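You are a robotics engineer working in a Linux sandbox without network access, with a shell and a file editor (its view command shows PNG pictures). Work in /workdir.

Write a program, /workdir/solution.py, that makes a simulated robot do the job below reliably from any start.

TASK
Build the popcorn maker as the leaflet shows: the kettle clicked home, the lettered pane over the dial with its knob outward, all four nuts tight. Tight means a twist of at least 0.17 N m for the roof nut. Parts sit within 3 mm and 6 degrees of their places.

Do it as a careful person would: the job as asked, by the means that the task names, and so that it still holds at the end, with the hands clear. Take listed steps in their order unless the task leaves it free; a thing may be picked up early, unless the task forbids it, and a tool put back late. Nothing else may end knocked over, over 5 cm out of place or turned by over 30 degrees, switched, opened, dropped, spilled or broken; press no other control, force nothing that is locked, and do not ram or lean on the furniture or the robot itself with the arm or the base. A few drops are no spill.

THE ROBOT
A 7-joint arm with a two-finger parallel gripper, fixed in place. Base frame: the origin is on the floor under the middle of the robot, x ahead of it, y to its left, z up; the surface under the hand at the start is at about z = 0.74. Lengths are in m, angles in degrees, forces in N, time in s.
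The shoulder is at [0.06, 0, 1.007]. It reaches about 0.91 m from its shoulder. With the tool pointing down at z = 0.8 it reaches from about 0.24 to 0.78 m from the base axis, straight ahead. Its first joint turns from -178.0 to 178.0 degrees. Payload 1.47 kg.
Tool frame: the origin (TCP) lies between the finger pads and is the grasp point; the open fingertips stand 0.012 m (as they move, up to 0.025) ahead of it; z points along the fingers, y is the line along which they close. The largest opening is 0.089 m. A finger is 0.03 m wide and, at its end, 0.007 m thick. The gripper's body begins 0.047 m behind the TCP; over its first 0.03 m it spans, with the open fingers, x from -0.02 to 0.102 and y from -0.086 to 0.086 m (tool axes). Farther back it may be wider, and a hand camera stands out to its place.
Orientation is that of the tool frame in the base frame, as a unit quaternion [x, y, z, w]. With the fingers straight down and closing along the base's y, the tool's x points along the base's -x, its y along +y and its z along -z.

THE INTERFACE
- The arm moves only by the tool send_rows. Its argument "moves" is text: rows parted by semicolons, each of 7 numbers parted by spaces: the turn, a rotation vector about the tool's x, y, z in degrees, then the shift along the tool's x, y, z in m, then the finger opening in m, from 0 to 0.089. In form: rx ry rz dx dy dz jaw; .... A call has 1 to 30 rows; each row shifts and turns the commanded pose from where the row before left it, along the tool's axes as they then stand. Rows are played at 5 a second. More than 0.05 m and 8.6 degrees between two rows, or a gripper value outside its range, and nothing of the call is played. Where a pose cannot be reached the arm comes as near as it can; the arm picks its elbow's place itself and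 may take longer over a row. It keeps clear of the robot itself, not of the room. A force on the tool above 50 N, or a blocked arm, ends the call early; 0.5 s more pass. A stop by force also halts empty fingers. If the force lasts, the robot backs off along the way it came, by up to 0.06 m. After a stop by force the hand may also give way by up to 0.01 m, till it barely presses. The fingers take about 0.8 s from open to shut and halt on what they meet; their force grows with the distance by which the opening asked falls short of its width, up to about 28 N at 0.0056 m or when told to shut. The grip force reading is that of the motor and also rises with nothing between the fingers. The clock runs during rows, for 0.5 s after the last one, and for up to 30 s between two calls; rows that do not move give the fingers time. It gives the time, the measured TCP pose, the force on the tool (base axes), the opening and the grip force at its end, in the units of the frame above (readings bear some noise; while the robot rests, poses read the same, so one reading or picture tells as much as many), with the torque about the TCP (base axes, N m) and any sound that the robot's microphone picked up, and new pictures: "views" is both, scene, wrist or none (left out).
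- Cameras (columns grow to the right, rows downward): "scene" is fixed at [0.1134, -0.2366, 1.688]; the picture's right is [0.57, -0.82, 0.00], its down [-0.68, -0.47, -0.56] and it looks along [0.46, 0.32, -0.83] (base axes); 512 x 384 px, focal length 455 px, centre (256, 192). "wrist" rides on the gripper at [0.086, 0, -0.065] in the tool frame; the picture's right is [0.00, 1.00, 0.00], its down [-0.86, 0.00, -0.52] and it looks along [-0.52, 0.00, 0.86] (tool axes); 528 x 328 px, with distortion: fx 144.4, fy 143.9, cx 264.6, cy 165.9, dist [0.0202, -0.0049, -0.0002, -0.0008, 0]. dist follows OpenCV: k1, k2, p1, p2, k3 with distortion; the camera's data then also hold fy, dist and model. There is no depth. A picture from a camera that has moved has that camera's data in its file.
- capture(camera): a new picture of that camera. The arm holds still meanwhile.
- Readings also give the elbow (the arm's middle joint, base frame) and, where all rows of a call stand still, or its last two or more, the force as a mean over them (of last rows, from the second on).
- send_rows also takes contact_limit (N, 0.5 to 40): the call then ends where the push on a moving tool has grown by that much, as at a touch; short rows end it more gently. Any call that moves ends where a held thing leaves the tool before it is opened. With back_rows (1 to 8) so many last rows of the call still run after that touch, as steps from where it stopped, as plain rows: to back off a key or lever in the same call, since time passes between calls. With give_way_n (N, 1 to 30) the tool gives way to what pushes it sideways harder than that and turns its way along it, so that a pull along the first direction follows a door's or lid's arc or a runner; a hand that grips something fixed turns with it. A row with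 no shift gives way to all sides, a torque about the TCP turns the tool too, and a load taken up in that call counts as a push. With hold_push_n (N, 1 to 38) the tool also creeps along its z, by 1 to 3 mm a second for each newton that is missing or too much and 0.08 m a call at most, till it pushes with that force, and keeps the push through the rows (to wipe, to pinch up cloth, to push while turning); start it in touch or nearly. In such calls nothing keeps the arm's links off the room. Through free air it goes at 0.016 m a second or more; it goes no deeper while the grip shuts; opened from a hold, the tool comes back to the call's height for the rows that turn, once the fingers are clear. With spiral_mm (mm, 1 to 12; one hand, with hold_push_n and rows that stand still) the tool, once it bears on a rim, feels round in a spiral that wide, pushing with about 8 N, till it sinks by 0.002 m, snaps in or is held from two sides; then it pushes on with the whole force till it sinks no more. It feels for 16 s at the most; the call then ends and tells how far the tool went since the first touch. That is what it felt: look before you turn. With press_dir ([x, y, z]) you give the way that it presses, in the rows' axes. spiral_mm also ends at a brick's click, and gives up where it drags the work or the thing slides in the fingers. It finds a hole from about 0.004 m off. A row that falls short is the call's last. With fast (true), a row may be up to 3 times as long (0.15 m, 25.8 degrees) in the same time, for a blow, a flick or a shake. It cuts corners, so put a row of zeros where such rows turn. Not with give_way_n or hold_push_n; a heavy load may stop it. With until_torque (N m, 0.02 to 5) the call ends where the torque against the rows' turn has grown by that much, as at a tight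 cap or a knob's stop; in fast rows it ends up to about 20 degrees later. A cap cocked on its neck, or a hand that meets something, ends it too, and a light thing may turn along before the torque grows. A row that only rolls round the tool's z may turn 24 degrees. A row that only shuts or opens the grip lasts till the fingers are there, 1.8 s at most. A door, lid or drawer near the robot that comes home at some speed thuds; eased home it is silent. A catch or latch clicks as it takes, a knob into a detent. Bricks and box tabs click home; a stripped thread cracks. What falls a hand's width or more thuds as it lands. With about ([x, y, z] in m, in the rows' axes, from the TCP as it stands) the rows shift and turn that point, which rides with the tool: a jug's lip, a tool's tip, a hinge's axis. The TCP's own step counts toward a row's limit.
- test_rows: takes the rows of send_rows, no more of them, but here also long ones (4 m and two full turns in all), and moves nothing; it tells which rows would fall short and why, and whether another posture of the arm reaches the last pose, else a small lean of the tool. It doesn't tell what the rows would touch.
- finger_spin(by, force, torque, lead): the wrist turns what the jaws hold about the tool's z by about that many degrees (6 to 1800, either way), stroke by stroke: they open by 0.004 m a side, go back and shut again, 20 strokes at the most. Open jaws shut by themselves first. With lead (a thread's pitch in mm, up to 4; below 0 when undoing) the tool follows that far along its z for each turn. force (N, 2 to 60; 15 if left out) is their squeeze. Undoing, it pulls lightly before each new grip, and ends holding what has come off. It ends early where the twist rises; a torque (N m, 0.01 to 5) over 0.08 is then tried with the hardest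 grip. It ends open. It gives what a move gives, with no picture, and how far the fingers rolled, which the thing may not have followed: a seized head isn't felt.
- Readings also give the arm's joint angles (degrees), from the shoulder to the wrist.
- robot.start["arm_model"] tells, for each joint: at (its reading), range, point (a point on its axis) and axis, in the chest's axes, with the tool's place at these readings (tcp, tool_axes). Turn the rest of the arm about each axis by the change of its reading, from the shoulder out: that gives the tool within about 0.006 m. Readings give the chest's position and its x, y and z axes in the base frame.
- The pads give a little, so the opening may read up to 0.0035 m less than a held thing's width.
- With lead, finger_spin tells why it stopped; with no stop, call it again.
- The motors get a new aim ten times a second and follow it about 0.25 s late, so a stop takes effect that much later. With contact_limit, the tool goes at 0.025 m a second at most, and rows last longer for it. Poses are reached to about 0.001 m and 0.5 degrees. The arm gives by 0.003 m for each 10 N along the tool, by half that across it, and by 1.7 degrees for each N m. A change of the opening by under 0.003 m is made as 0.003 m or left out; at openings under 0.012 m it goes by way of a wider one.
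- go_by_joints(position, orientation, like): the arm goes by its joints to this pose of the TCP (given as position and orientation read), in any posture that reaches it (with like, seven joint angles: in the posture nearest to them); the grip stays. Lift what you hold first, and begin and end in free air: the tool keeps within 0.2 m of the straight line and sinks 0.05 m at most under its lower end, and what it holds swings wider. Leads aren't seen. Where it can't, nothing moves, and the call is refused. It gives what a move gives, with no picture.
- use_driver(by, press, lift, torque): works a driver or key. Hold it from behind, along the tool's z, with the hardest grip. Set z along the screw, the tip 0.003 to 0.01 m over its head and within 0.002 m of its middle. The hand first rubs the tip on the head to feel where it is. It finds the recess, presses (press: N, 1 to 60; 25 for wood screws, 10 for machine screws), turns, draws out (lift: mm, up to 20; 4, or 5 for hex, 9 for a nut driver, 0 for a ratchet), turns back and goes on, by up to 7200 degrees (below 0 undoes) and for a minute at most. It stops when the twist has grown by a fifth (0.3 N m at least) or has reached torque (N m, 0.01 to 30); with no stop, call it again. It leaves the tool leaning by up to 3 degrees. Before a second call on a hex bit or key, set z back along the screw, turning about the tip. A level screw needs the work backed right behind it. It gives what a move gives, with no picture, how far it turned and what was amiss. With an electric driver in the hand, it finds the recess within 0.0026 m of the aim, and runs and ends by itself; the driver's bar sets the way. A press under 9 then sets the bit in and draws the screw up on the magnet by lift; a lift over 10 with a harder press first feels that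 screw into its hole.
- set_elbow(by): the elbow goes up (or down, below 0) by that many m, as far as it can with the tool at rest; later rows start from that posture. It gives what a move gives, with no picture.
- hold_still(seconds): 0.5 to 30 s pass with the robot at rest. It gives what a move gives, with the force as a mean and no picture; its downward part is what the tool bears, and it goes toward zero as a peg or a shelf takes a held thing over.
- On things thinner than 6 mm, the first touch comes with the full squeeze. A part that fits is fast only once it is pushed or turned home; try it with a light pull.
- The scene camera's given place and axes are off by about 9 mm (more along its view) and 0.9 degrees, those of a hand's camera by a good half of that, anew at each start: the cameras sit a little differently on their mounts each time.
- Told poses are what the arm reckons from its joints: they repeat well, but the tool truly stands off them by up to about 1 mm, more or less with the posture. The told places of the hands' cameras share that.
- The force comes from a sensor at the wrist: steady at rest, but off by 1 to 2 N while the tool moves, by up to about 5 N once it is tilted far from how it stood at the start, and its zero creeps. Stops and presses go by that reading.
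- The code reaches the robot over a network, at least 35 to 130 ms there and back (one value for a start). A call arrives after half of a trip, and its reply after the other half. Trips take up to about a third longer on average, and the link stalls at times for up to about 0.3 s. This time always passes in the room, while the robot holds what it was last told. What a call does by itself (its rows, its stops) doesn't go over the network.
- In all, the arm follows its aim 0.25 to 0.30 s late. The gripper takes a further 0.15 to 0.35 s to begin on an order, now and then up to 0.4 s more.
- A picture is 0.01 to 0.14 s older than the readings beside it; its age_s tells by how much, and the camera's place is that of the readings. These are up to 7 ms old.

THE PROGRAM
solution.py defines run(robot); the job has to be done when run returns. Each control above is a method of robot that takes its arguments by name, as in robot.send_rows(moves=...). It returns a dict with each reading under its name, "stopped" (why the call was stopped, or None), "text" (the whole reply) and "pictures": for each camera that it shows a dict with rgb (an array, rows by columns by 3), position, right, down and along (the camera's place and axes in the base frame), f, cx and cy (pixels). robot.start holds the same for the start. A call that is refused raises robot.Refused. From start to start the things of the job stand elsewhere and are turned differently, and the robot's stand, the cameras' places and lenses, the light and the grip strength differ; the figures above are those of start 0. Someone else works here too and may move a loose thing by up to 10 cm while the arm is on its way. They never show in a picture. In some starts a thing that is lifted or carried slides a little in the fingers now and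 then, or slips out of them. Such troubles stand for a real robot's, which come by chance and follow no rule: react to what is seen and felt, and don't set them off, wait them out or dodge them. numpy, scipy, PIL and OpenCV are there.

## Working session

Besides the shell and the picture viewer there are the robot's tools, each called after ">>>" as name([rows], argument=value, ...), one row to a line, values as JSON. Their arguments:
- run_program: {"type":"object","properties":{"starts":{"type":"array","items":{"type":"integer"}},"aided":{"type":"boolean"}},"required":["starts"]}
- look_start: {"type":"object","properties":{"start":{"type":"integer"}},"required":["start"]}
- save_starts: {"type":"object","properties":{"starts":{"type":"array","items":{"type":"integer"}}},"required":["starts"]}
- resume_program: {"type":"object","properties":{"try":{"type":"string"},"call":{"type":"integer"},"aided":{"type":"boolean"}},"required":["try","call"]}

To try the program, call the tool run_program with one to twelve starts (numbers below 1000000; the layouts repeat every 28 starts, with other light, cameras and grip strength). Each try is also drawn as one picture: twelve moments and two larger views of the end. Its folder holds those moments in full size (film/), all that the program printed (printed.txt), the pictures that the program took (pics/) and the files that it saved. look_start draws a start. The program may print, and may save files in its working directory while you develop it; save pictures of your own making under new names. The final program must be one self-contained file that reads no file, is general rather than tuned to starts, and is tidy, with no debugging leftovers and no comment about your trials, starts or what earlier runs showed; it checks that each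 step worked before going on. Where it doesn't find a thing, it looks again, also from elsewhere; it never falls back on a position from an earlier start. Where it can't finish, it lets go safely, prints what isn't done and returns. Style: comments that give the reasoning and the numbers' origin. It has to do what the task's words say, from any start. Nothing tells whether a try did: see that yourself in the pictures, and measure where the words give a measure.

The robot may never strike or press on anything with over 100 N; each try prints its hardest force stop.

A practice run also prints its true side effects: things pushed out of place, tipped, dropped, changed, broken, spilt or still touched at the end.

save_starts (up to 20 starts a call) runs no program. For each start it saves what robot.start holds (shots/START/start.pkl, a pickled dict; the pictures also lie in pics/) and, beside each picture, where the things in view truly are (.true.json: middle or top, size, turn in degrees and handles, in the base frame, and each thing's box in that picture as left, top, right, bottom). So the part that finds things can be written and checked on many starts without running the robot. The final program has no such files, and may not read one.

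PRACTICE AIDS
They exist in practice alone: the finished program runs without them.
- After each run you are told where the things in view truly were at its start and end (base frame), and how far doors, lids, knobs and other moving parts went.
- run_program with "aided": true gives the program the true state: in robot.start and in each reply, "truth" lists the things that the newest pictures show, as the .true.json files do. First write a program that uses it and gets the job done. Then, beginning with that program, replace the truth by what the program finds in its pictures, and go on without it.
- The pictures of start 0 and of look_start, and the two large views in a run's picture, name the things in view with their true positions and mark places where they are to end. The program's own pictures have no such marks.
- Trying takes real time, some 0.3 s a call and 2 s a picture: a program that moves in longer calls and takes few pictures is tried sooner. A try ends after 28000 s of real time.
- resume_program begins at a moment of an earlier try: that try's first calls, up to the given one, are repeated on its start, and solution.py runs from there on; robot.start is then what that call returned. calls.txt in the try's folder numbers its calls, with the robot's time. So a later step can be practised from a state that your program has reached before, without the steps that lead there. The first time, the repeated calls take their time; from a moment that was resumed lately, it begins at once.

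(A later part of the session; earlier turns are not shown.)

```bash
cd /workdir && cat dev/p5_find.py dev/p7_look.py
```

```text
# ---------------------------------------------------------------------------- finding

CELL = 0.002  # about one pixel of a picture from the height of the survey


def smear(image, kernel):
    return cv2.filter2D(image.astype(np.float32), -1, kernel.astype(np.float32),
                        borderType=cv2.BORDER_CONSTANT)


def flat_grid(low, high, step):
    xs, ys = (np.arange(a, b + step / 2, step) for a, b in zip(low[:2], high[:2]))
    return np.stack(np.meshgrid(xs, ys, [0.0], indexing="ij"), -1)[:, :, 0]


class Survey:
    """Maps of the table from above. Pictures laid on a level agree only on what is at it."""

    def __init__(self, views, low=(0.24, -0.60), high=(0.92, 0.70)):
        self.views, self.field, self.layers = views, flat_grid(low, high, CELL), {}

    def layer(self, name, z):
        z = round(z / 0.004) * 0.004 if name == "edges" else z
        if (name, z) not in self.layers:
            total, count, points = 0, 0.05, self.field + z * Z
            for view in self.views:
                # Projecting every fourth cell is exact enough, and quicker.
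                coarse = view.project(cv2.resize(points, None, fx=0.25, fy=0.25))
                pixels = cv2.resize(coarse, points.shape[1::-1])
                rgb = view.sample(pixels, how=cv2.INTER_LINEAR)
                # A steep look is sharper, and less is hidden from it.
                slant = flat_distance(points, view.camera.p) / (view.camera.p[2] - z)
                weight = (view.shows(pixels) / (1 + slant ** 2)).astype(np.float32)
                total += weight * (grain(rgb) if name == "edges" else colour(rgb, name))
                count += weight
            self.layers[name, z] = total / count
        return self.layers[name, z]

    def share(self, name, z, inner, outer):
        """The share of a colour in a ring round each place."""
        radius = flat_distance(flat_grid((-outer, -outer), (outer, outer), CELL), np.zeros(3))
        kernel = (radius >= inner) & (radius <= outer)
        return smear(self.layer(name, z), kernel / kernel.sum())

    def match(self, edges):
        """How well edges that run about level match when shifted to each place."""
        score, levels = 0, np.round(edges[:, 2] / 0.004)
        for step in np.unique(levels):
            x, y, _, dx, dy, _, _ = edges[levels == step].T
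            cells = np.round(np.array([x, y]) / CELL).astype(int)
            size = np.abs(cells).max()
            kernel = np.zeros((2 * size + 1,) * 2, complex)
            np.add.at(kernel, tuple(cells + size), -(dx + 1j * dy) ** 2 / len(edges))
            seen = self.layer("edges", step * 0.004)
            score += smear(seen.real, kernel.real) + smear(seen.imag, kernel.imag)
        return score

    def best(self, edges, poses):
        return np.max([self.match(placed(edges, pose)) for pose in poses], 0)

    def score(self, sort):
        """For each place, a score up to 1 that a part of this sort is there."""
        def yaws(z, end, step):
            return [upright(z * Z, yaw) for yaw in range(0, end, step)]

        def round_rim(radius, height, tilt):
            # On the mat, on the table, or tipped over one of the mat's edges.
            poses = [Pose(MAT * Z), Pose(TABLE * Z)]
            poses += [Pose((TABLE + 0.006) * Z, turn(tilt * level(way))) for way in SQUARE]
            rim = ring(radius, height, 64)
            rims = [placed(rim, pose + -(pose.R @ Z * height / 2) * (1, 1, 0)) for pose in poses]
            return (np.max([self.match(edges) for edges in rims], 0)
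                    * (1 - self.share("red", MAT + height, 0, 0.03)))

        if sort is BASE:
            return (self.best(base_outline(Z), yaws(MAT + DECK, 90, 5))
                    * self.share("pale", MAT + DECK, 0.03, 0.07))
        if sort is ROOF:
            return (self.best(roof_outline(Z), yaws(MAT - 0.002, 90, 5))
                    * self.share("red", MAT + 0.004, 0.058, 0.078))
        if sort is CATCHER:
            return self.best(catcher_outline(Z), yaws(MAT, 90, 9) + yaws(TABLE, 90, 9))
        if sort is KETTLE:
            return round_rim(0.0265, 0.048, 16)
        if sort is LID:
            return round_rim(0.029, 0.010, 11)
        if sort is POST:  # brass at the top and below it, but not above
            top, below, above = (self.share("brass", MAT + z, 0, 0.008) for z in (0.12, 0.09, 0.17))
            return np.minimum(top, 1.3 * below) - 0.3 * above
        if sort in (NUT, STIRRER):
            return (self.share("brass", TABLE + 0.014, 0, 0.008)
                    - self.share("brass", TABLE + 0.014, 0.026, 0.032))
        return self.best(rack_outline(Z), yaws(MAT, 180, 6))

    def candidates(self, sort, count, taken=()):
        """The likeliest places for a part, away from one another and from parts `taken`."""
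        score, places = self.score(sort), []
        for part in taken:
            low, high = part.sort.body.min(0)[:2], part.sort.body.max(0)[:2]
            local = part.pose.inverse()(self.field + part.middle()[2] * Z)[..., :2]
            score[((local > low) & (local < high)).all(-1)
                  & (flat_distance(self.field, part.middle()) < 1.5 * part.sort.radius)] = -1
        for _ in range(count):
            cell = np.unravel_index(np.argmax(score), score.shape)
            places.append(self.field[cell])
            log('   cand', sort.name, self.field[cell][:2], round(float(score[cell]), 2))  #dev
            score[flat_distance(self.field, self.field[cell]) < np.clip(sort.radius, 0.022, 0.04)] = -1
        return places


class Floor:
    """The table and the mat on it."""

    HALF = np.array([0.140, 0.430])  # half the mat's size

    def __init__(self, survey):
        mat = cv2.morphologyEx((survey.layer("mat", MAT) > 0.6).astype(np.uint8), cv2.MORPH_OPEN,
                               np.ones((7, 7)))
        _, labels, stats, _ = cv2.connectedComponentsWithStats(cv2.dilate(mat, np.ones((15, 15))))
        cells = survey.field[(labels == 1 + np.argmax(stats[1:, cv2.CC_STAT_AREA])) & (mat > 0)]
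        # The mat lies square to the table, and the table about square to the robot.
        middle = np.percentile(cells, (0.3, 99.7), axis=0).mean(0) + MAT * Z
        a, b = self.HALF
        ends = [(a, b, 0), (-a, b, 0), (-a, -b, 0), (a, -b, 0), (a, b, 0)]
        edges = np.vstack([line(p, q, 30) for p, q in zip(ends, ends[1:])])
        self.pose, _ = fit_pose(survey.views, lambda eye: edges, Pose(middle),
                                (0.01, 0.02, 0, 0, 0, 1), reaches=(8, 6, 4, 3, 2))

    def beyond(self, points):
        """How far points lie outside the mat; below 0 on it."""
        return (np.abs(self.pose.inverse()(points)[..., :2]) - self.HALF).max(-1)

    def outward(self, point):
        """The heading in which the mat's nearest edge faces."""
        local = self.pose.inverse()(point)[:2]
        axis = np.argmax(np.abs(local) - self.HALF)
        return heading_of(self.pose.R[:, axis] * local[axis])

    def height(self, points, margin=0.0):
        return np.where(self.beyond(points) < margin, MAT, TABLE)

    def rest(self, sort, place, axes):
        """A part turned to these axes, its middle over `place`, lowered until it touches."""
        pose = Pose(place - axes @ sort.middle, axes)
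        points = pose(sort.body)
        return pose + (self.height(points) - points[:, 2]).max() * Z

    def astride(self, sort, place):
        """Whether a part there may tip: its middle is not well over the mat, yet its foot is."""
        return -0.004 < self.beyond(place) < sort.radius + 0.004


def stances(sort, place, floor):
    """The ways in which a part may be turned where it rests."""
    period, step = sort.symmetry
    standing = [turn(yaw * Z) for yaw in range(0, period, step)]
    ways = list(standing)
    if sort.tumbles:
        ways += [turn(yaw * Z) @ turn(tilt * X) for yaw in ROUND for tilt in sort.tumbles]
    if floor.astride(sort, place) and sort.radius < 0.04:
        hinge = level(floor.outward(place) + 90)
        ways += [turn(tilt * hinge) @ axes for tilt in (8, 13, 18) for axes in standing]
    return ways


def resemblance(views, sort, pose):
    """From 0 to 1. Glints hide the shape of small brass parts, so their colour counts too."""
    edges = likeness(views, sort.outline, pose)[0]
    return (edges + overlap(views, sort.pieces, pose, "brass")) / 2 if sort in SMALL else edges


def recognise(views, sorts, place, floor, span=0.008):
    """The part, within `span` of a place, that best matches the pictures, and how well."""
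    shifts = flat_grid((-span, -span), (span, span), 0.002).reshape(-1, 3)
    guesses, results = [], []
    for sort in sorts:
        for axes in stances(sort, place, floor):
            scores = likeness(views, sort.outline, floor.rest(sort, place, axes), shifts)
            pose = floor.rest(sort, place + shifts[scores.argmax()], axes)
            guesses.append((resemblance(views, sort, pose), sort, pose))
    for _, sort, pose in sorted(guesses, key=lambda guess: -guess[0])[:5]:
        steady = pose.tilt < 1 or 89 < pose.tilt < 91
        sigma = (0.002, 0.002, 0, 0, 0, 5) if steady else (0.002, 0.002, 0.002, 4, 4, 5)
        pose, _ = fit_pose(views, sort.outline, pose, sigma, about=Pose(pose(sort.middle)))
        # A free tilt always fits a little better, so it has to earn its place.
        results.append((resemblance(views, sort, pose) - (0 if steady else 0.02), Part(sort, pose)))
    log('   rec', [(p.sort.name[:3], round(float(s), 2), round(p.pose.tilt), round(p.pose.yaw)) for s, p in results])  #dev
    return max(results, key=lambda result: result[0])


def colour_at(views, points, name):
    """The share of a colour at some points, over the pictures that show them."""
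    total, count = 0, 1e-6
    for view in views:
        pixels = view.project(points)
        total += (colour(view.sample(pixels), name) * view.shows(pixels)).sum()
        count += view.shows(pixels).sum()
    return total / count


def facing(views, pose, point, least):
    """The pictures taken from in front of a face whose normal is the x axis of `pose`."""
    return [view for view in views if unit(view.camera.p - pose(point)) @ pose.R[:, 0] > least]


def toward_dial(views, base):
    """The base's pose with its x axis toward the dial, which has a pale label on the red."""
    label = line((0.082, -0.05, -0.028), (0.082, 0.03, -0.028), 12)[:, :3]
    plain = []
    for quarter in QUARTERS:
        face = base @ quarter
        plain.append(max([colour_at([view], face(label), "red")
                          for view in facing(views, face, label[6], 0.2)
                          if view.shows(view.project(face(label))).mean() > 0.8], default=0.6))
    log('  dial', np.round(plain, 2))  #dev
    # A face that no picture shows counts as the dial's if the other three are plain.
    order = np.argsort(plain)
    if plain[order[1]] - plain[order[0]] < 0.2:
        raise Failed("the dial was not found")
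    return base @ QUARTERS[order[0]]


def pane_in(views, rack):
    """The pane that stands in a rack, or None."""
    results = []
    for sort in PANES:
        # The slot lets a pane lean by some degrees, and slide a little.
        shifts = np.outer(np.arange(-0.004, 0.005, 0.002), rack.R[:, 0])
        poses = [rack @ Pose(R=turn(lean * X)) for lean in np.arange(-5, 6)]
        scores = np.array([likeness(views, sort.outline, pose, shifts) for pose in poses])
        lean, shift = np.unravel_index(scores.argmax(), scores.shape)
        pose = poses[lean] + shifts[shift]
        pose, _ = fit_pose(views, sort.outline, pose, (0.002, 0.0005, 0, 1, 0, 1), about=pose)
        front = [view for side in QUARTERS[1::2]
                 for view in facing(views, pose @ side, 0.109 * Z, 0.25)]
        band = pose(line((-0.04, 0, 0.110), (0.04, 0, 0.110), 12)[:, :3])
        red = colour_at(front, band, "red")
        # A side pane has a red band. The lettered one has a red knob, along its y axis.
        knob = [colour_at(views, pose([(0, y, 0.055)]), "red") for y in (0.010, -0.010)]
        marked = red if sort is PANE else (1 - red) * min(1, 2 * max(knob))
        results.append((likeness(views, sort.outline, pose)[0] * marked,
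                        Part(sort, pose @ QUARTERS[2 * np.argmax(knob)])))
    score, pane = max(results, key=lambda result: result[0])
    log('   pane', pane.pose, [round(float(r[0]), 2) for r in results], np.round(knob, 2))  #dev
    return pane if score > 0.3 else None


def leaflet_points(survey, floor):
    """Points on the leaflet, which stands behind the mat, 0.26 m high and leaning back."""
    xs, ys = survey.field[:, 0, 0], survey.field[0, :, 1]
    behind = xs > floor.pose.p[0] + floor.HALF[0] + 0.008
    paper = survey.layer("pale", TABLE)[behind] > 0.5
    feet = np.where(paper[:40].mean(0) > 0.35, xs[behind][paper.argmax(0)], np.nan)
    if np.isnan(feet).all():
        return np.zeros((0, 3))
    foot = np.nanmedian(feet)
    ys = ys[ndimage.uniform_filter1d((np.abs(feet - foot) < 0.015) * 1.0, 21) > 0.5]
    if len(ys) == 0:
        return np.zeros((0, 3))
    log('  leaflet', foot, ys.min(), ys.max())  #dev
    return np.array([(foot + 0.5 * z, y, TABLE + z) for z in spread(0, 0.26, 0.01)
                     for y in spread(ys.min() - 0.01, ys.max() + 0.01, 0.01)])


# ---------------------------------------------------------------------------- looking

KIT = {ROOF: 1, CATCHER: 1, POST: 4, RACK: 4, KETTLE: 1, LID: 1, NUT: 4, STIRRER: 1}


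def nearest_views(views, place, count=4):
    point = place + MAT * Z
    shown = [view for view in views if view.shows(view.project([point]))[0]]
    return sorted(shown or views, key=lambda view: flat_distance(view.camera.p, point))[:count]


class Bench(Hand):
    """Knows where everything is, and looks again when it is not."""

    def __init__(self, robot):
        super().__init__(robot)
        self.base = None
        self.surveys = 0
        self.lost = True  # whether a survey is due
        self.drawn = 0.0  # how far the base has been slid

    def overview(self):
        """Eight pictures that cover the table; each time from somewhat different places."""
        self.arm.jaw, offset = OPEN, 0.06 * ((self.surveys + 1) % 3 - 1)
        self.surveys += 1
        _DEV['tag'] = 'survey'  #dev
        across = np.array([0.44, 0.20, -0.04, -0.28]) + offset
        return ([self.look(np.array([0.50, y, 1.09]), 0, 8) for y in across]
                + [self.look(np.array([0.69, y, 1.09]), 0, 25) for y in across[::-1]])

    def calibrate(self, views):
        """Fits the base and the camera's mount together to pictures with the hand turned."""
        base, mount = self.base.pose, self.mount
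        _DEV['tag'] = 'calibrate'  #dev
        azimuth = heading_of(base.p - SHOULDER)
        close = [self.look(base.p + out * level(azimuth + way) + 0.24 * Z, azimuth + way, lean)
                 for way, lean, out in ((100, 0, 0.11), (50, 28, 0), (0, 0, 0.08), (-50, 28, 0),
                                        (-100, 0, 0.11))]
        # First only the deck's rim, which cannot be mistaken; then its sockets too.
        for edges, reaches in ((base_outline(Z)[:64], (12, 10, 8, 6, 4)),
                               (base_outline(Z), (2, 1.5, 1.2))):
            def model(x, fresh):
                seen = placed(edges, moved(base, x[:6], Pose(base.p)))
                return [(view.mount_at(mount + x[6:]), seen) for view in close]

            x, quality = fit_edges(model, (0.01, 0.01, 0.004, 0, 0, 3, 0.01, 0.01, 0.01, 1, 1, 1),
                                   reaches)
            base, mount = moved(base, x[:6], Pose(base.p)), mount + x[6:]
        log('cal', base, mount, quality)  #dev
        if quality < 0.6:
            raise Failed("the pictures of the base do not agree")
        self.base.pose, self.mount = base, mount
        for view in views + close:
            view.mount_at(mount).mask_hand()
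        return close

    def move_base(self, pose):
        change = pose @ self.base.pose.inverse()
        for part in self.parts:
            if part.built:
                part.pose = change @ part.pose

    def find_base(self, views):
        survey = Survey(views)
        floor = self.floor or Floor(survey)
        place = survey.candidates(BASE, 1)[0]
        score, base = recognise(nearest_views(views, place), [BASE], place, floor)
        if score < 0.35:
            raise Failed("the base was not found")
        return base.pose

    def survey(self):
        """Looks over the table and finds all that is not built in yet."""
        self.start_afresh()
        views = self.overview()
        if self.floor is None:
            self.base = Part(BASE, self.find_base(views))
            self.base.built, self.parts = True, [self.base]
            views += self.calibrate(views)
            self.base.pose = toward_dial(views, self.base.pose)
        elif self.base_likeness(nearest_views(views, self.base.pose.p * (1, 1, 0))) < 0.4:
            self.move_base(toward_dial(views, self.find_base(views)))
            self.measure_base(self.close_looks(self.base))
        if self.floor is None:
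            self.floor = Floor(Survey(views))
            self.leaflet = leaflet_points(self.maps(views), self.floor)
        self.find_parts(views)
        self.lost = False

    def maps(self, views):
        """Maps that end 0.1 m beside the mat: farther out are other people's things."""
        reach = np.array([0.0, self.floor.HALF[1] + 0.1])
        middle = self.floor.pose.p[:2]
        return Survey(views, middle - reach - (0.38, 0), middle + reach + (0.28, 0))

    def find_parts(self, views):
        built = [part for part in self.parts if part.built]
        wanted = {sort: count - sum(part.sort is sort for part in built)
                  for sort, count in KIT.items()}
        self.parts, survey = built, self.maps(views)
        for sort in (ROOF, CATCHER, POST, RACK, KETTLE, LID, NUT):
            sorts = [sort]
            if sort is NUT:
                # Other brass would confuse the search for the small parts.
                sorts = [small for small in SMALL if wanted[small]]
                for view, part in itertools.product(views, self.parts):
                    if part.sort is POST:
                        view.hide(part.pose(corners([(-0.012, -0.012, 0), (0.012, 0.012, 0.126)])))
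                survey = self.maps(views)
            count = sum(wanted[each] for each in sorts)
            places = survey.candidates(sort, count + 3, self.parts) if count else []
            found = [recognise(nearest_views(views, place), sorts, place, self.floor)
                     for place in places]
            for score, part in sorted(found, key=lambda result: -result[0]):
                if count and score > 0.3 and all(flat_distance(part.middle(), other.middle()) > 0.015
                                                 for other in self.parts):
                    log('found', part.sort.name, part.pose, round(score, 2))  #dev
                    part.certainty = score
                    self.parts.append(part)
                    count -= 1
        for rack in [part for part in self.parts if part.sort is RACK]:
            pane = pane_in(nearest_views(views, rack.pose.p * (1, 1, 0), 6), rack.pose)
            # A clear pane is easily missed from afar, so only a close look may empty a rack.
            pane = pane or Part(PANE, rack.pose)
            pane.rack = rack
            self.parts.append(pane)

    def close_looks(self, part):
        """Pictures of a part from three sides."""
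        self.arm.jaw = OPEN
        self.withdraw()
        points = part.points()
        scale = 0.8 if part.sort in SMALL else 1.0
        over = part.middle() * (1, 1, 0) + (points[:, 2].max() + 0.135 * scale) * Z
        azimuth = heading_of(over - SHOULDER)
        offsets = [0.07 * scale * level(azimuth + way) for way in (60, -60, 180)]
        if part.sort in PANES:  # only its band shows well, and only from in front or behind
            points = points[points[:, 2] > points[:, 2].max() - 0.03]
            back = azimuth + wrap(part.pose.yaw + 90 - azimuth, 180)
            offsets = [0.08 * level(back + way) for way in (0, -160, 160)]
        _DEV['tag'] = 'close ' + part.sort.name  #dev
        return [self.look_at(points, over + offset) for offset in offsets]

    def inspect(self, part):
        """Measures a loose part from near by. False if it is not where it was seen."""
        views = self.close_looks(part)
        if part.sort in PANES:
            part.rack.pose = recognise(views, [RACK], part.rack.pose.p, self.floor)[1].pose
            seen = pane_in(views, part.rack.pose)
        else:
            sorts = SMALL if part.sort in SMALL else [part.sort]
            score, seen = recognise(views, sorts, part.middle(), self.floor)
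            log('inspect', seen.sort.name, seen.pose, round(score, 2), np.round((seen.middle() - part.middle()) * 1e3, 1))  #dev
            seen = seen if score > 0.4 else None
        if seen:
            part.sort, part.pose, part.certainty = seen.sort, seen.pose, 1.0
        for v in views: dbg(part.sort.name, v, placed(part.sort.outline(part.pose.inverse()(v.camera.p)), part.pose))  #dev
        return seen is not None

    def seek(self, sort):
        """A loose part of a sort, freshly measured."""
        kin = next((family for family in (SMALL, PANES) if sort in family), [sort])
        for attempt in range(3):
            if attempt:
                self.survey()
            loose = [part for part in self.parts if part.sort in kin and not part.built]
            # The farthest first, while it has the most seats to choose from; then look-alikes.
            loose.sort(key=lambda part: -np.hypot(*part.pose.p[:2]) if part.sort is sort
                       else part.certainty)
            for part in loose:
                if not self.inspect(part):
                    self.parts.remove(part)
                    if PANE not in kin:
                        break  # it has been moved, and may now be in the way
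                elif part.sort is sort:
                    return part
        raise Failed(f"no {sort.name} was found")

    def base_edges(self):
        """The base's outline; once the roof is on, that hides the deck and takes its place."""
        if any(part.sort is ROOF and part.built for part in self.parts):
            return lambda eye: placed(roof_outline(eye), Pose(0.120 * Z))
        return base_outline

    def base_likeness(self, views):
        return likeness(views, self.base_edges(), self.base.pose)[0]

    def measure_base(self, views, sigma=0.003):
        pose, quality = fit_pose(views, self.base_edges(), self.base.pose,
                                 (sigma, sigma, 0, 0, 0, 600 * sigma))
        log('  base', pose, 'q', round(quality, 2), np.round((pose.p - self.base.pose.p) * 1e3, 1), round(wrap(pose.yaw - self.base.pose.yaw), 2))  #dev
        if quality < 0.4:
            self.lost = True
            raise Failed("the base is no longer where it was")
        self.move_base(pose)
```

```bash
cd /workdir; cat dev/lg.sh; ls runs
```

```text
#!/bin/bash
# lg.sh RUN from-pattern [to-pattern] [width] [extra exclude]
f=$(ls -d /workdir/runs/$1*|head -1)/log.txt
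sed -n "/${2:-.}/,/${3:-ZZZZ}/p" $f | grep -v "cand \|rec \|elbow\|found \|grip 0.0\|grip 0 -> 0.0000\|${5:-ZZZZ}" | sed -E "s/, 'press_dir[^}]*//; s/\| ft_torque[^/]*//; s/\/ ft_torque[^/]*//; s/stopped in row [0-9]*: //; s/the force on the tool changed by as much.*/CONTACT/; s/; the commanded[^|]*//; s/ \| None//; s/ p[0-9]+\] +/] /; s/\{'contact_limit': ([0-9]+)\}/cl\1/; s/\{'hold_push_n': ([0-9]+)\}/push\1/; s/([0-9]\.[0-9]*[1-9])0+ /\1 /g; s/ +/ /g; s/0\.([0-9]{3})/.\1/g; s/mean force[^/]*//; s/it sank and bears again, or is held from two sides/SANK/; s/gap [.0-9]* //" | cut -c1-${4:-170}
002_start1
004_start2
005_start2
006_start2
007_start2
007_start3
008_start8
009_start8
010_start8
011_start8
012_start8
013_start8
014_start8
015_start8
016_start8
017_start112
017_start114
017_start116
017_start117
017_start118
017_start119
017_start121
017_start123
017_start125
017_start128
017_start132
017_start138
018_start118
019_start118
020_start115
020_start118
020_start121
020_start123
020_start128
020_start138
021_start118
022_start118
023_start118
```

```bash
cd /workdir && bash dev/lg.sh 023 "done 8" "MISHAP" 190 | head -90; tail -3 runs/023_start118/calls.txt; grep -n "^40[3-7]\b" runs/023_start118/calls.txt | cut -c1-200; awk 'NR>660 && NR<680' runs/023_start118/calls.txt | cut -c1-100
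```

```text
[751s c405] === done 8 side pane
[763s c412] pane <.7288 -.3806 .748 yaw 89.2 tilt 5.5> [0.62, 0.3] [0. 0.67]
[763s c412] plan side pane <.7288 -.3806 .748 yaw 89.2 tilt 5.5> 3.96 (<.7172 -.3746 .8697 yaw -93.3 tilt 155.4>, <.6245 .0104 .9204 yaw -0.6 tilt 156.0>)
[772s c418] settle 2 [-0.19 -0.42 0. ]
[774s c419] grip 0 -> .0032 24.9 [ 0.4 -0.5 -0.1]
[776s c422] held side pane like 0.55 0.56 d [ 0.1 8.4 -0.8] -9.7 TRUE [-0.2 1.1 -0.8] tilt 5 vs 5
[780s c424] held side pane like 0.51 0.56 d [ -8.2 0.5 -17.6] -9.5 TRUE [-1.1 0.2 -5.7] tilt 0 vs 0
[780s c424] base <.6294 -.0548 .7981 yaw 179.3 tilt 0.0> q 0.72 [-0.3 -0.1 0. ] -.0500
[782s c426] settle 0 [0.05 0.24 0. ]
[784s c427] rows 6 cl2 off [ 0.5 -0.5 8.9] <.6245 .0098 1.0456 yaw -0.9 tilt 155.8> F [ 1.2 -0.1 0.3] | CONTACT
[800s c428] rows 3 push3 off [ -0.4 -0.3 -57.9] <.6241 .0095 .9877 yaw 0.2 tilt 158.0> F [ 2.6 -0.5 -0.3] | / the tool went since the first touch: [-.0004, -.0005, -.0577]
[800s c428] above 66.1 side [-4.5 -1.3]
[804s c429] rows 18 cl5 off [ 0.4 -0.7 17.5] <.6245 .0088 .9341 yaw 0.1 tilt 157.9> F [ 0.7 -0.3 0.1] | CONTACT
[804s c429] above 12.5 side [-3.9 -1.7]
[805s c430] rows 4 cl5 off [ 0.4 0.2 15.7] <.6249 .009 .9343 yaw 0.3 tilt 158.2> F [ 0.9 -0.2 0.5] | CONTACT
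[822s c431] rows 3 push3 off [-1.3 -0.8 -0.4] <.6236 .0082 .9339 yaw 0.1 tilt 158.3> F [0.8 2.9 3.1] | / the tool went since the first touch: [-.0002, -.001, -.0003]
[822s c431] above 12.2 side [-5.8 -2.8]
[824s c432] rows 4 cl5 off [ 0. -0.1 17.2] <.6236 .0081 .9339 yaw 0.1 tilt 158.3> F [1.7 1.9 0.5] | CONTACT
[827s c433] rows 12 push3 off [ 0.2 -0.1 0. ] <.6238 .008 .9339 yaw 0.1 tilt 158.4> F [0.5 2.8 1.9] 
[827s c433] above 12.2 side [-5.8 -3.2]
[828s c434] rows 4 cl5 off [ 0. 0.1 15.2] <.6238 .0081 .9339 yaw 0.1 tilt 158.4> F [1.4 2.2 0.3] | CONTACT
[845s c435] rows 3 push3 off [ 0.7 -0.3 -0.1] <.6245 .0078 .9338 yaw -0.4 tilt 159.2> F [-1.1 2.6 3.1] | / the tool went since the first touch: [.0007, .0002, 0.0]
[845s c435] above 12.2 side [-6.9 -4.1]
[846s c436] rows 4 cl5 off [-0.4 -0.1 17.1] <.6241 .0077 .9337 yaw -0.3 tilt 159.3> F [-0.1 2.4 0.9] | CONTACT
[855s c440] held side pane like 0.37 0.43 d [-15. 0.4 -13.5] -17.7 TRUE [ 2.7 1.5 -11.8] tilt 4 vs 0
[855s c440] base <.6291 -.0548 .7981 yaw 179.2 tilt 0.0> q 0.76 [-0.3 -0.1 0. ] -.0900
[857s c442] missed <.6239 .0102 1.0455 yaw -0.8 tilt 155.9> [-.0009 -.001 .012 ] [ .0068 -1.2867 -.3919] [19.9, -2.1, -18.4, 113.6, -2.5, 43.1, 3.9]
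[861s c446] settle 3 [-0.37 -0.41 -0. ]
[862s c447] above 112.0000 side [-0.5 0.2]
[864s c448] rows 29 cl5 off [ -1.3 0.1 115.6] <.623 .0103 1.037 yaw -0.8 tilt 156.3> F [-6.6 -0.2 8. ] | CONTACT
[870s c449] rows 3 push3 off [-7.6 -1.9 -5.5] <.6154 .0084 1.0315 yaw -1.2 tilt 157.5> F [ 0.1 -0.3 -0.1] | SANK| / the tool went since the first touch: [-.0078, -.002, -.0054]
[870s c449] above 109.9 side [-12.1 -3.4]
[871s c450] rows 29 cl5 off [ -0.2 -0.1 112.8] <.6152 .0083 1.0314 yaw -1.2 tilt 157.4> F [ 0. -0.5 0.2] | CONTACT
[874s c451] rows 12 push3 off [ 0.3 -0.1 -0.1] <.6155 .0082 1.0313 yaw -1.3 tilt 157.6> F [-1.3 0. 2.9] 
[874s c451] above 109.7 side [-12.2 -4.1]
[875s c452] rows 29 cl5 off [ -0.8 0.4 112.4] <.6147 .0086 1.031 yaw -1.3 tilt 157.6> F [-1. -0.3 1.4] | CONTACT
[892s c453] rows 3 push3 off [-0.5 -1.4 -0.6] <.6142 .0072 1.0304 yaw -2.4 tilt 157.1> F [0.1 0. 1.5] | / the tool went since the first touch: [-.0006, -.0016, -.0006]
[892s c453] above 108.8 side [-12.5 -4.5]
[893s c454] rows 28 cl5 off [ -0.8 0.1 113.5] <.6134 .0073 1.0301 yaw -2.3 tilt 156.9> F [-0.2 -0.4 0.8] | CONTACT
[896s c457] held side pane like 0.43 0.53 d [ 10.3 -0.1 -10. ] 12.0000 TRUE [22.4 0.3 -3.4] tilt 27 vs 1
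[896s c457] base <.6296 -.0547 .7981 yaw 179.1 tilt 0.0> q 0.76 [0.5 0.2 0. ] -.1500
[901s c462] settle 3 [ 1.06 -0.3 0. ]
[902s c463] rows 6 cl2 off [-0.3 -0.3 8.1] <.6246 .0096 1.0446 yaw -1.0 tilt 155.9> F [-0.2 -0.5 0.1] | CONTACT
[910s c464] rows 3 push3 off [ -5.2 -0.4 -11.9] <.6194 .0092 1.0327 yaw -0.9 tilt 155.3> F [ 0.3 -0.2 0.3] | SANK| / the tool went since the first touch: [-.0052, -.0005, -.0119]
[910s c464] above 111.3 side [-4. -3.]
[911s c465] rows 29 cl5 off [ -0.2 -0.2 114.2] <.6192 .009 1.0326 yaw -1.0 tilt 155.4> F [-0.3 -0.2 0.5] | CONTACT
[928s c466] rows 3 push3 off [-6.2 -2.9 -3.6] <.613 .0061 1.029 yaw -2.8 tilt 155.3> F [-1.4 -0.3 2.6] | / the tool went since the first touch: [-.0066, -.0032, -.0038]
[928s c466] above 107.6 side [-10.4 -5.5]
[930s c467] rows 28 cl5 off [ -0.6 -0.3 112.3] <.6124 .0058 1.0287 yaw -2.8 tilt 155.1> F [-0.9 -0.2 0.7] | CONTACT
[933s c468] rows 12 push3 off [ 0. -0.1 -0.2] <.6124 .0057 1.0285 yaw -2.2 tilt 155.1> F [-0.6 -0.3 1.7] 
[933s c468] above 107.1 side [-10.7 -6.3]
[934s c469] rows 28 cl5 off [ -0.1 0.5 110.1] <.6123 .0062 1.0285 yaw -2.2 tilt 155.3> F [-1.7 -0.1 1.4] | CONTACT
[951s c470] rows 3 push3 off [-10. -4.3 -6. ] <.6023 .0019 1.0225 yaw -0.8 tilt 154.3> F [ 0.2 -0.3 0.1] | SANK| / the tool went since the first touch: [-.0099, -.0042, -.006]
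[951s c470] above 101.2 side [-19.1 -9.8]
[952s c471] rows 27 cl5 off [ -0.3 0. 104.1] <.602 .0019 1.0224 yaw -0.8 tilt 154.3> F [-0.1 -0.1 0.6] | CONTACT
[954s c472] MISHAP the side pane does not go home
990 2042.2 s send_rows
991 2044.3 s send_rows
992 2045.3 s send_rows
403:403 747.7 s send_rows
404:404 750.2 s send_rows
405:405 751.4 s send_rows
406:406 753.0 s send_rows
407:407 756.2 s send_rows
661 1390.4 s send_rows
662 1392.3 s send_rows
663 1393.9 s send_rows
664 1395.1 s send_rows
665 1402.8 s send_rows
666 1403.9 s send_rows
667 1407.0 s send_rows
668 1408.2 s send_rows
669 1428.4 s send_rows
670 1430.1 s send_rows
671 1431.4 s send_rows
672 1433.0 s send_rows
673 1434.7 s send_rows
674 1435.9 s send_rows
675 1437.2 s send_rows
676 1438.6 s send_rows
677 1439.4 s send_rows
678 1441.1 s send_rows
679 1442.3 s send_rows
```

View /workdir/start0/pics/000_scene.png

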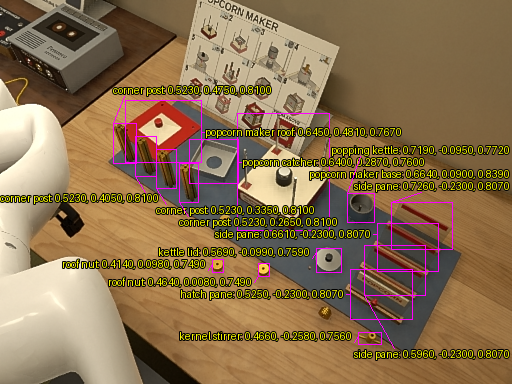

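```bash
cd /workdir && grep -n -i "pane" runs/014_start8/log.txt | head -20 | cut -c1-160; bash dev/lg.sh 014 "pane" "roof" 200 | grep -v "settle\|inspect" | head -70
```

```text
78:[274s c187 p16] plan side pane <0.5970 -0.2800 0.7488 yaw 90.0 tilt 2.5> 1.4200 (<0.5916 -0.2800 0.8722 yaw -90.0 tilt 177.5>, <0.6871 0.0387 0.9223 yaw 90.0
79:[278s c189 p17]   measure side pane <0.5976 -0.2800 0.7488 yaw 88.8 tilt 2.5> q 0.5800 d [ 0.6 -0.  -0. ]
82:[285s c195 p18]   held side pane <0.5968 -0.2803 0.7685 yaw 88.4 tilt 2.2> q 0.2800 d [-0.1  0.1  0.2] [ 0. -0.  0.]
83:[292s c198 p19]   held side pane <0.6874 0.0383 0.9306 yaw -90.3 tilt 0.3> q 0.3700 d [-0.8  0.2  0.5] [ 0.  -0.2  0.1]
93:[312s c205 p20]   measure side pane <0.6880 0.0379 0.7987 yaw -90.0 tilt 0.3> q 0.6900 d [-0.1  0.   0.1]
96:[312s c205 p20] plan side pane <0.6620 -0.2800 0.7488 yaw 90.0 tilt 2.5> 0.2200 (<0.6566 -0.2800 0.8722 yaw -90.0 tilt 177.5>, <0.6222 -0.0264 0.9223 yaw 0.0
97:[318s c207 p21]   measure side pane <0.6615 -0.2801 0.7488 yaw 89.5 tilt 2.5> q 0.5600 d [-0.5 -0.1 -0. ]
100:[326s c215 p22]   held side pane <0.6608 -0.2803 0.7680 yaw 89.1 tilt 2.3> q 0.2800 d [-0.6  0.2  0.5] [ 0.  -0.3  0.2]
101:[331s c217 p23]   held side pane <0.6223 -0.0264 0.9305 yaw 179.8 tilt 0.1> q 0.4600 d [ 0.1 -0.  -0.2] [-0.   0.3 -0.1]
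108:[345s c226 p24]   measure side pane <0.6234 -0.0267 0.7984 yaw -178.8 tilt 0.2> q 0.6000 d [ 0.3 -0.3 -0.2]
111:[345s c226 p24] plan side pane <0.7270 -0.2800 0.7488 yaw 90.0 tilt 2.5> 2.2300 (<0.7217 -0.2741 0.8709 yaw -91.1 tilt 155.9>, <0.6162 0.1036 0.9211 yaw 0.0
112:[349s c228 p25]   measure side pane <0.7275 -0.2813 0.7488 yaw 90.5 tilt 2.5> q 0.4700 d [ 0.5 -1.3  0. ]
115:[357s c235 p26]   held side pane <0.7265 -0.2818 0.7688 yaw 90.6 tilt 2.1> q 0.7400 d [0.1 0.1 0.2] [-0.  -0.2  0.1]
116:[362s c237 p27]   held side pane <0.6209 0.1033 0.9309 yaw 179.7 tilt 0.5> q 0.6500 d [-1.2  0.3  0.3] [-0.  -0.4  0.3]
123:[376s c246 p28]   measure side pane <0.6238 0.1042 0.7986 yaw -180.0 tilt 0.3> q 0.6800 d [ 0.4 -0.1  0. ]
126:[376s c246 p28] plan lettered pane <0.5320 -0.2800 0.7488 yaw 90.0 tilt 2.5> 0.7300 (<0.5266 -0.2800 0.8722 yaw -90.0 tilt 177.5>, <0.5571 0.0386 0.9223 yaw
127:[380s c248 p29]   measure lettered pane <0.5318 -0.2800 0.7488 yaw 91.0 tilt 2.5> q 0.3900 d [-0.2 -0.   0. ]
130:[388s c256 p30]   held lettered pane <0.5303 -0.2788 0.7681 yaw 91.1 tilt 2.4> q 0.2800 d [-0.9  0.4  0.9] [ 0.  -0.5  0.3]
131:[392s c258 p31]   held lettered pane <0.5567 0.0402 0.9309 yaw 89.8 tilt 0.8> q 0.6500 d [-0.9  0.6  0.7] [ 0.  -0.5  0.5]
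139:[406s c267 p32]   measure lettered pane <0.5580 0.0373 0.7978 yaw 91.9 tilt 0.4> q 0.5700 d [-0.5 -1.2 -1. ]
[274s c187] plan side pane <.597 -0.28 .7488 yaw 90.0 tilt 2.5> 1.42 (<.5916 -0.28 .8722 yaw -90.0 tilt 177.5>, <.6871 .0387 .9223 yaw 90.0 tilt 180.0>)
[278s c189] measure side pane <.5976 -0.28 .7488 yaw 88.8 tilt 2.5> q 0.58 d [ 0.6 -0. -0. ]
[283s c193] grip 0 -> .0031 25.1 [ 0.6 -0.6 -0.2]
[285s c195] held side pane <.5968 -.2803 .7685 yaw 88.4 tilt 2.2> q 0.28 d [-0.1 0.1 0.2] [ 0. -0. 0.]
[292s c198] held side pane <.6874 .0383 .9306 yaw -90.3 tilt 0.3> q 0.37 d [-0.8 0.2 0.5] [ 0. -0.2 0.1]
[292s c198] measure base <.6225 .0388 .7989 yaw -179.7 tilt 0.0> q 0.71 d [0.3 0.2 0.1]
[295s c200] rows 6 cl2 off [-0.2 -0.1 4.7] <.687 .0383 1.0417 yaw 90.4 tilt 179.7> F [ 0.1 -0.7 0.4] | CONTACT
[295s c200] above goal 119.6516
[305s c201] rows 3 push3 off [ 0.9 -0.7 -58.2] <.6879 .0376 .9835 yaw 90.4 tilt 179.6> F [ 0.1 -0.1 -0.7] | / the tool went since the first touch: [.001, -.0008, -.058]
[305s c201] above goal 61.4508
[309s c202] above goal -.2492
[309s c202] rest at <-.066 .0008 -.0002 yaw 89.8 tilt 0.3>
[312s c205] measure side pane <.688 .0379 .7987 yaw -90.0 tilt 0.3> q 0.69 d [-0.1 0. 0.1]
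[312s c205] is at <-.0658 .0008 -.0001 yaw 90.0 tilt 0.3>
[312s c205] === step 10
[312s c205] plan side pane <.662 -0.28 .7488 yaw 90.0 tilt 2.5> 0.22 (<.6566 -0.28 .8722 yaw -90.0 tilt 177.5>, <.6222 -.0264 .9223 yaw 0.0 tilt 180.0>)
[318s c207] measure side pane <.6615 -.2801 .7488 yaw 89.5 tilt 2.5> q 0.56 d [-0.5 -0.1 -0. ]
[325s c213] grip 0 -> .0031 24.9 [ 1.1 0.1 -0.1]
[326s c215] held side pane <.6608 -.2803 .768 yaw 89.1 tilt 2.3> q 0.28 d [-0.6 0.2 0.5] [ 0. -0.3 0.2]
[331s c217] held side pane <.6223 -.0264 .9305 yaw 179.8 tilt 0.1> q 0.46 d [ 0.1 -0. -0.2] [-0. 0.3 -0.1]
[331s c217] measure base <.6227 .038 .799 yaw -179.8 tilt 0.0> q 0.69 d [ 0.6 -0.6 0.1]
[336s c222] above goal 114.6624
[342s c223] above goal -.1376
[342s c223] rest at <-.0009 .0651 -.0001 yaw 0.1 tilt 0.3>
[345s c226] measure side pane <.6234 -.0267 .7984 yaw -178.8 tilt 0.2> q 0.6 d [ 0.3 -0.3 -0.2]
[345s c226] is at <-.0012 .0654 -.0004 yaw 1.2 tilt 0.2>
[345s c226] === step 11
[345s c226] plan side pane <.727 -0.28 .7488 yaw 90.0 tilt 2.5> 2.23 (<.7217 -.2741 .8709 yaw -91.1 tilt 155.9>, <.6162 .1036 .9211 yaw 0.0 tilt 156.0>)
[349s c228] measure side pane <.7275 -.2813 .7488 yaw 90.5 tilt 2.5> q 0.47 d [ 0.5 -1.3 0. ]
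[355s c233] grip 0 -> .0031 25.1 [ 1.2 -0.7 0. ]
[357s c235] held side pane <.7265 -.2818 .7688 yaw 90.6 tilt 2.1> q 0.74 d [0.1 0.1 0.2] [-0. -0.2 0.1]
[362s c237] held side pane <.6209 .1033 .9309 yaw 179.7 tilt 0.5> q 0.65 d [-1.2 0.3 0.3] [-0. -0.4 0.3]
[362s c237] measure base <.6236 .0394 .7989 yaw 180.0 tilt 0.0> q 0.54 d [1.5 0.7 0. ]
[366s c242] above goal 115.2450
[373s c243] above goal -.2550
[373s c243] rest at <-.0014 -.0658 -.0003 yaw -0.1 tilt 0.1>
[376s c246] measure side pane <.6238 .1042 .7986 yaw -180.0 tilt 0.3> q 0.68 d [ 0.4 -0.1 0. ]
[376s c246] is at <-.0017 -.0656 -.0002 yaw -0.0 tilt 0.3>
[376s c246] === step 12
[376s c246] plan lettered pane <.532 -0.28 .7488 yaw 90.0 tilt 2.5> 0.73 (<.5266 -0.28 .8722 yaw -90.0 tilt 177.5>, <.5571 .0386 .9223 yaw -90.0 tilt 180.0>)
[380s c248] measure lettered pane <.5318 -0.28 .7488 yaw 91.0 tilt 2.5> q 0.39 d [-0.2 -0. 0. ]
[387s c254] grip 0 -> .0031 24.8 [ 0.6 -0.7 -0.1]
[388s c256] held lettered pane <.5303 -.2788 .7681 yaw 91.1 tilt 2.4> q 0.28 d [-0.9 0.4 0.9] [ 0. -0.5 0.3]
[392s c258] held lettered pane <.5567 .0402 .9309 yaw 89.8 tilt 0.8> q 0.65 d [-0.9 0.6 0.7] [ 0. -0.5 0.5]
[392s c258] measure base <.6221 .0384 .7988 yaw -179.7 tilt 0.0> q 0.69 d [-0.1 -0.3 -0. ]
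[397s c263] above goal 115.8603
[403s c264] rows 30 cl5 off [ 1.2 -0.2 3.8] <.5582 .0375 .9243 yaw -90.3 tilt 179.4> F [-0.2 -0.9 0.5] | CONTACT
[403s c264] above goal -.0397
[403s c264] rest at <.0636 .0001 -.0000 yaw -90.0 tilt 0.1>
[406s c267] measure lettered pane <.558 .0373 .7978 yaw 91.9 tilt 0.4> q 0.57 d [-0.5 -1.2 -1. ]
[406s c267] is at <.0642 .0013 -.001 yaw -88.2 tilt 0.4>
[406s c267] === step 13
[406s c267] plan roof <.666 .392 .7485 yaw 170.0 tilt 0.0> 1.0000 (<.6621 .3906 .7991 yaw 20.0 tilt 168.0>, <.6185 .0366 .9694 yaw 30.0 tilt 168.0>)
```

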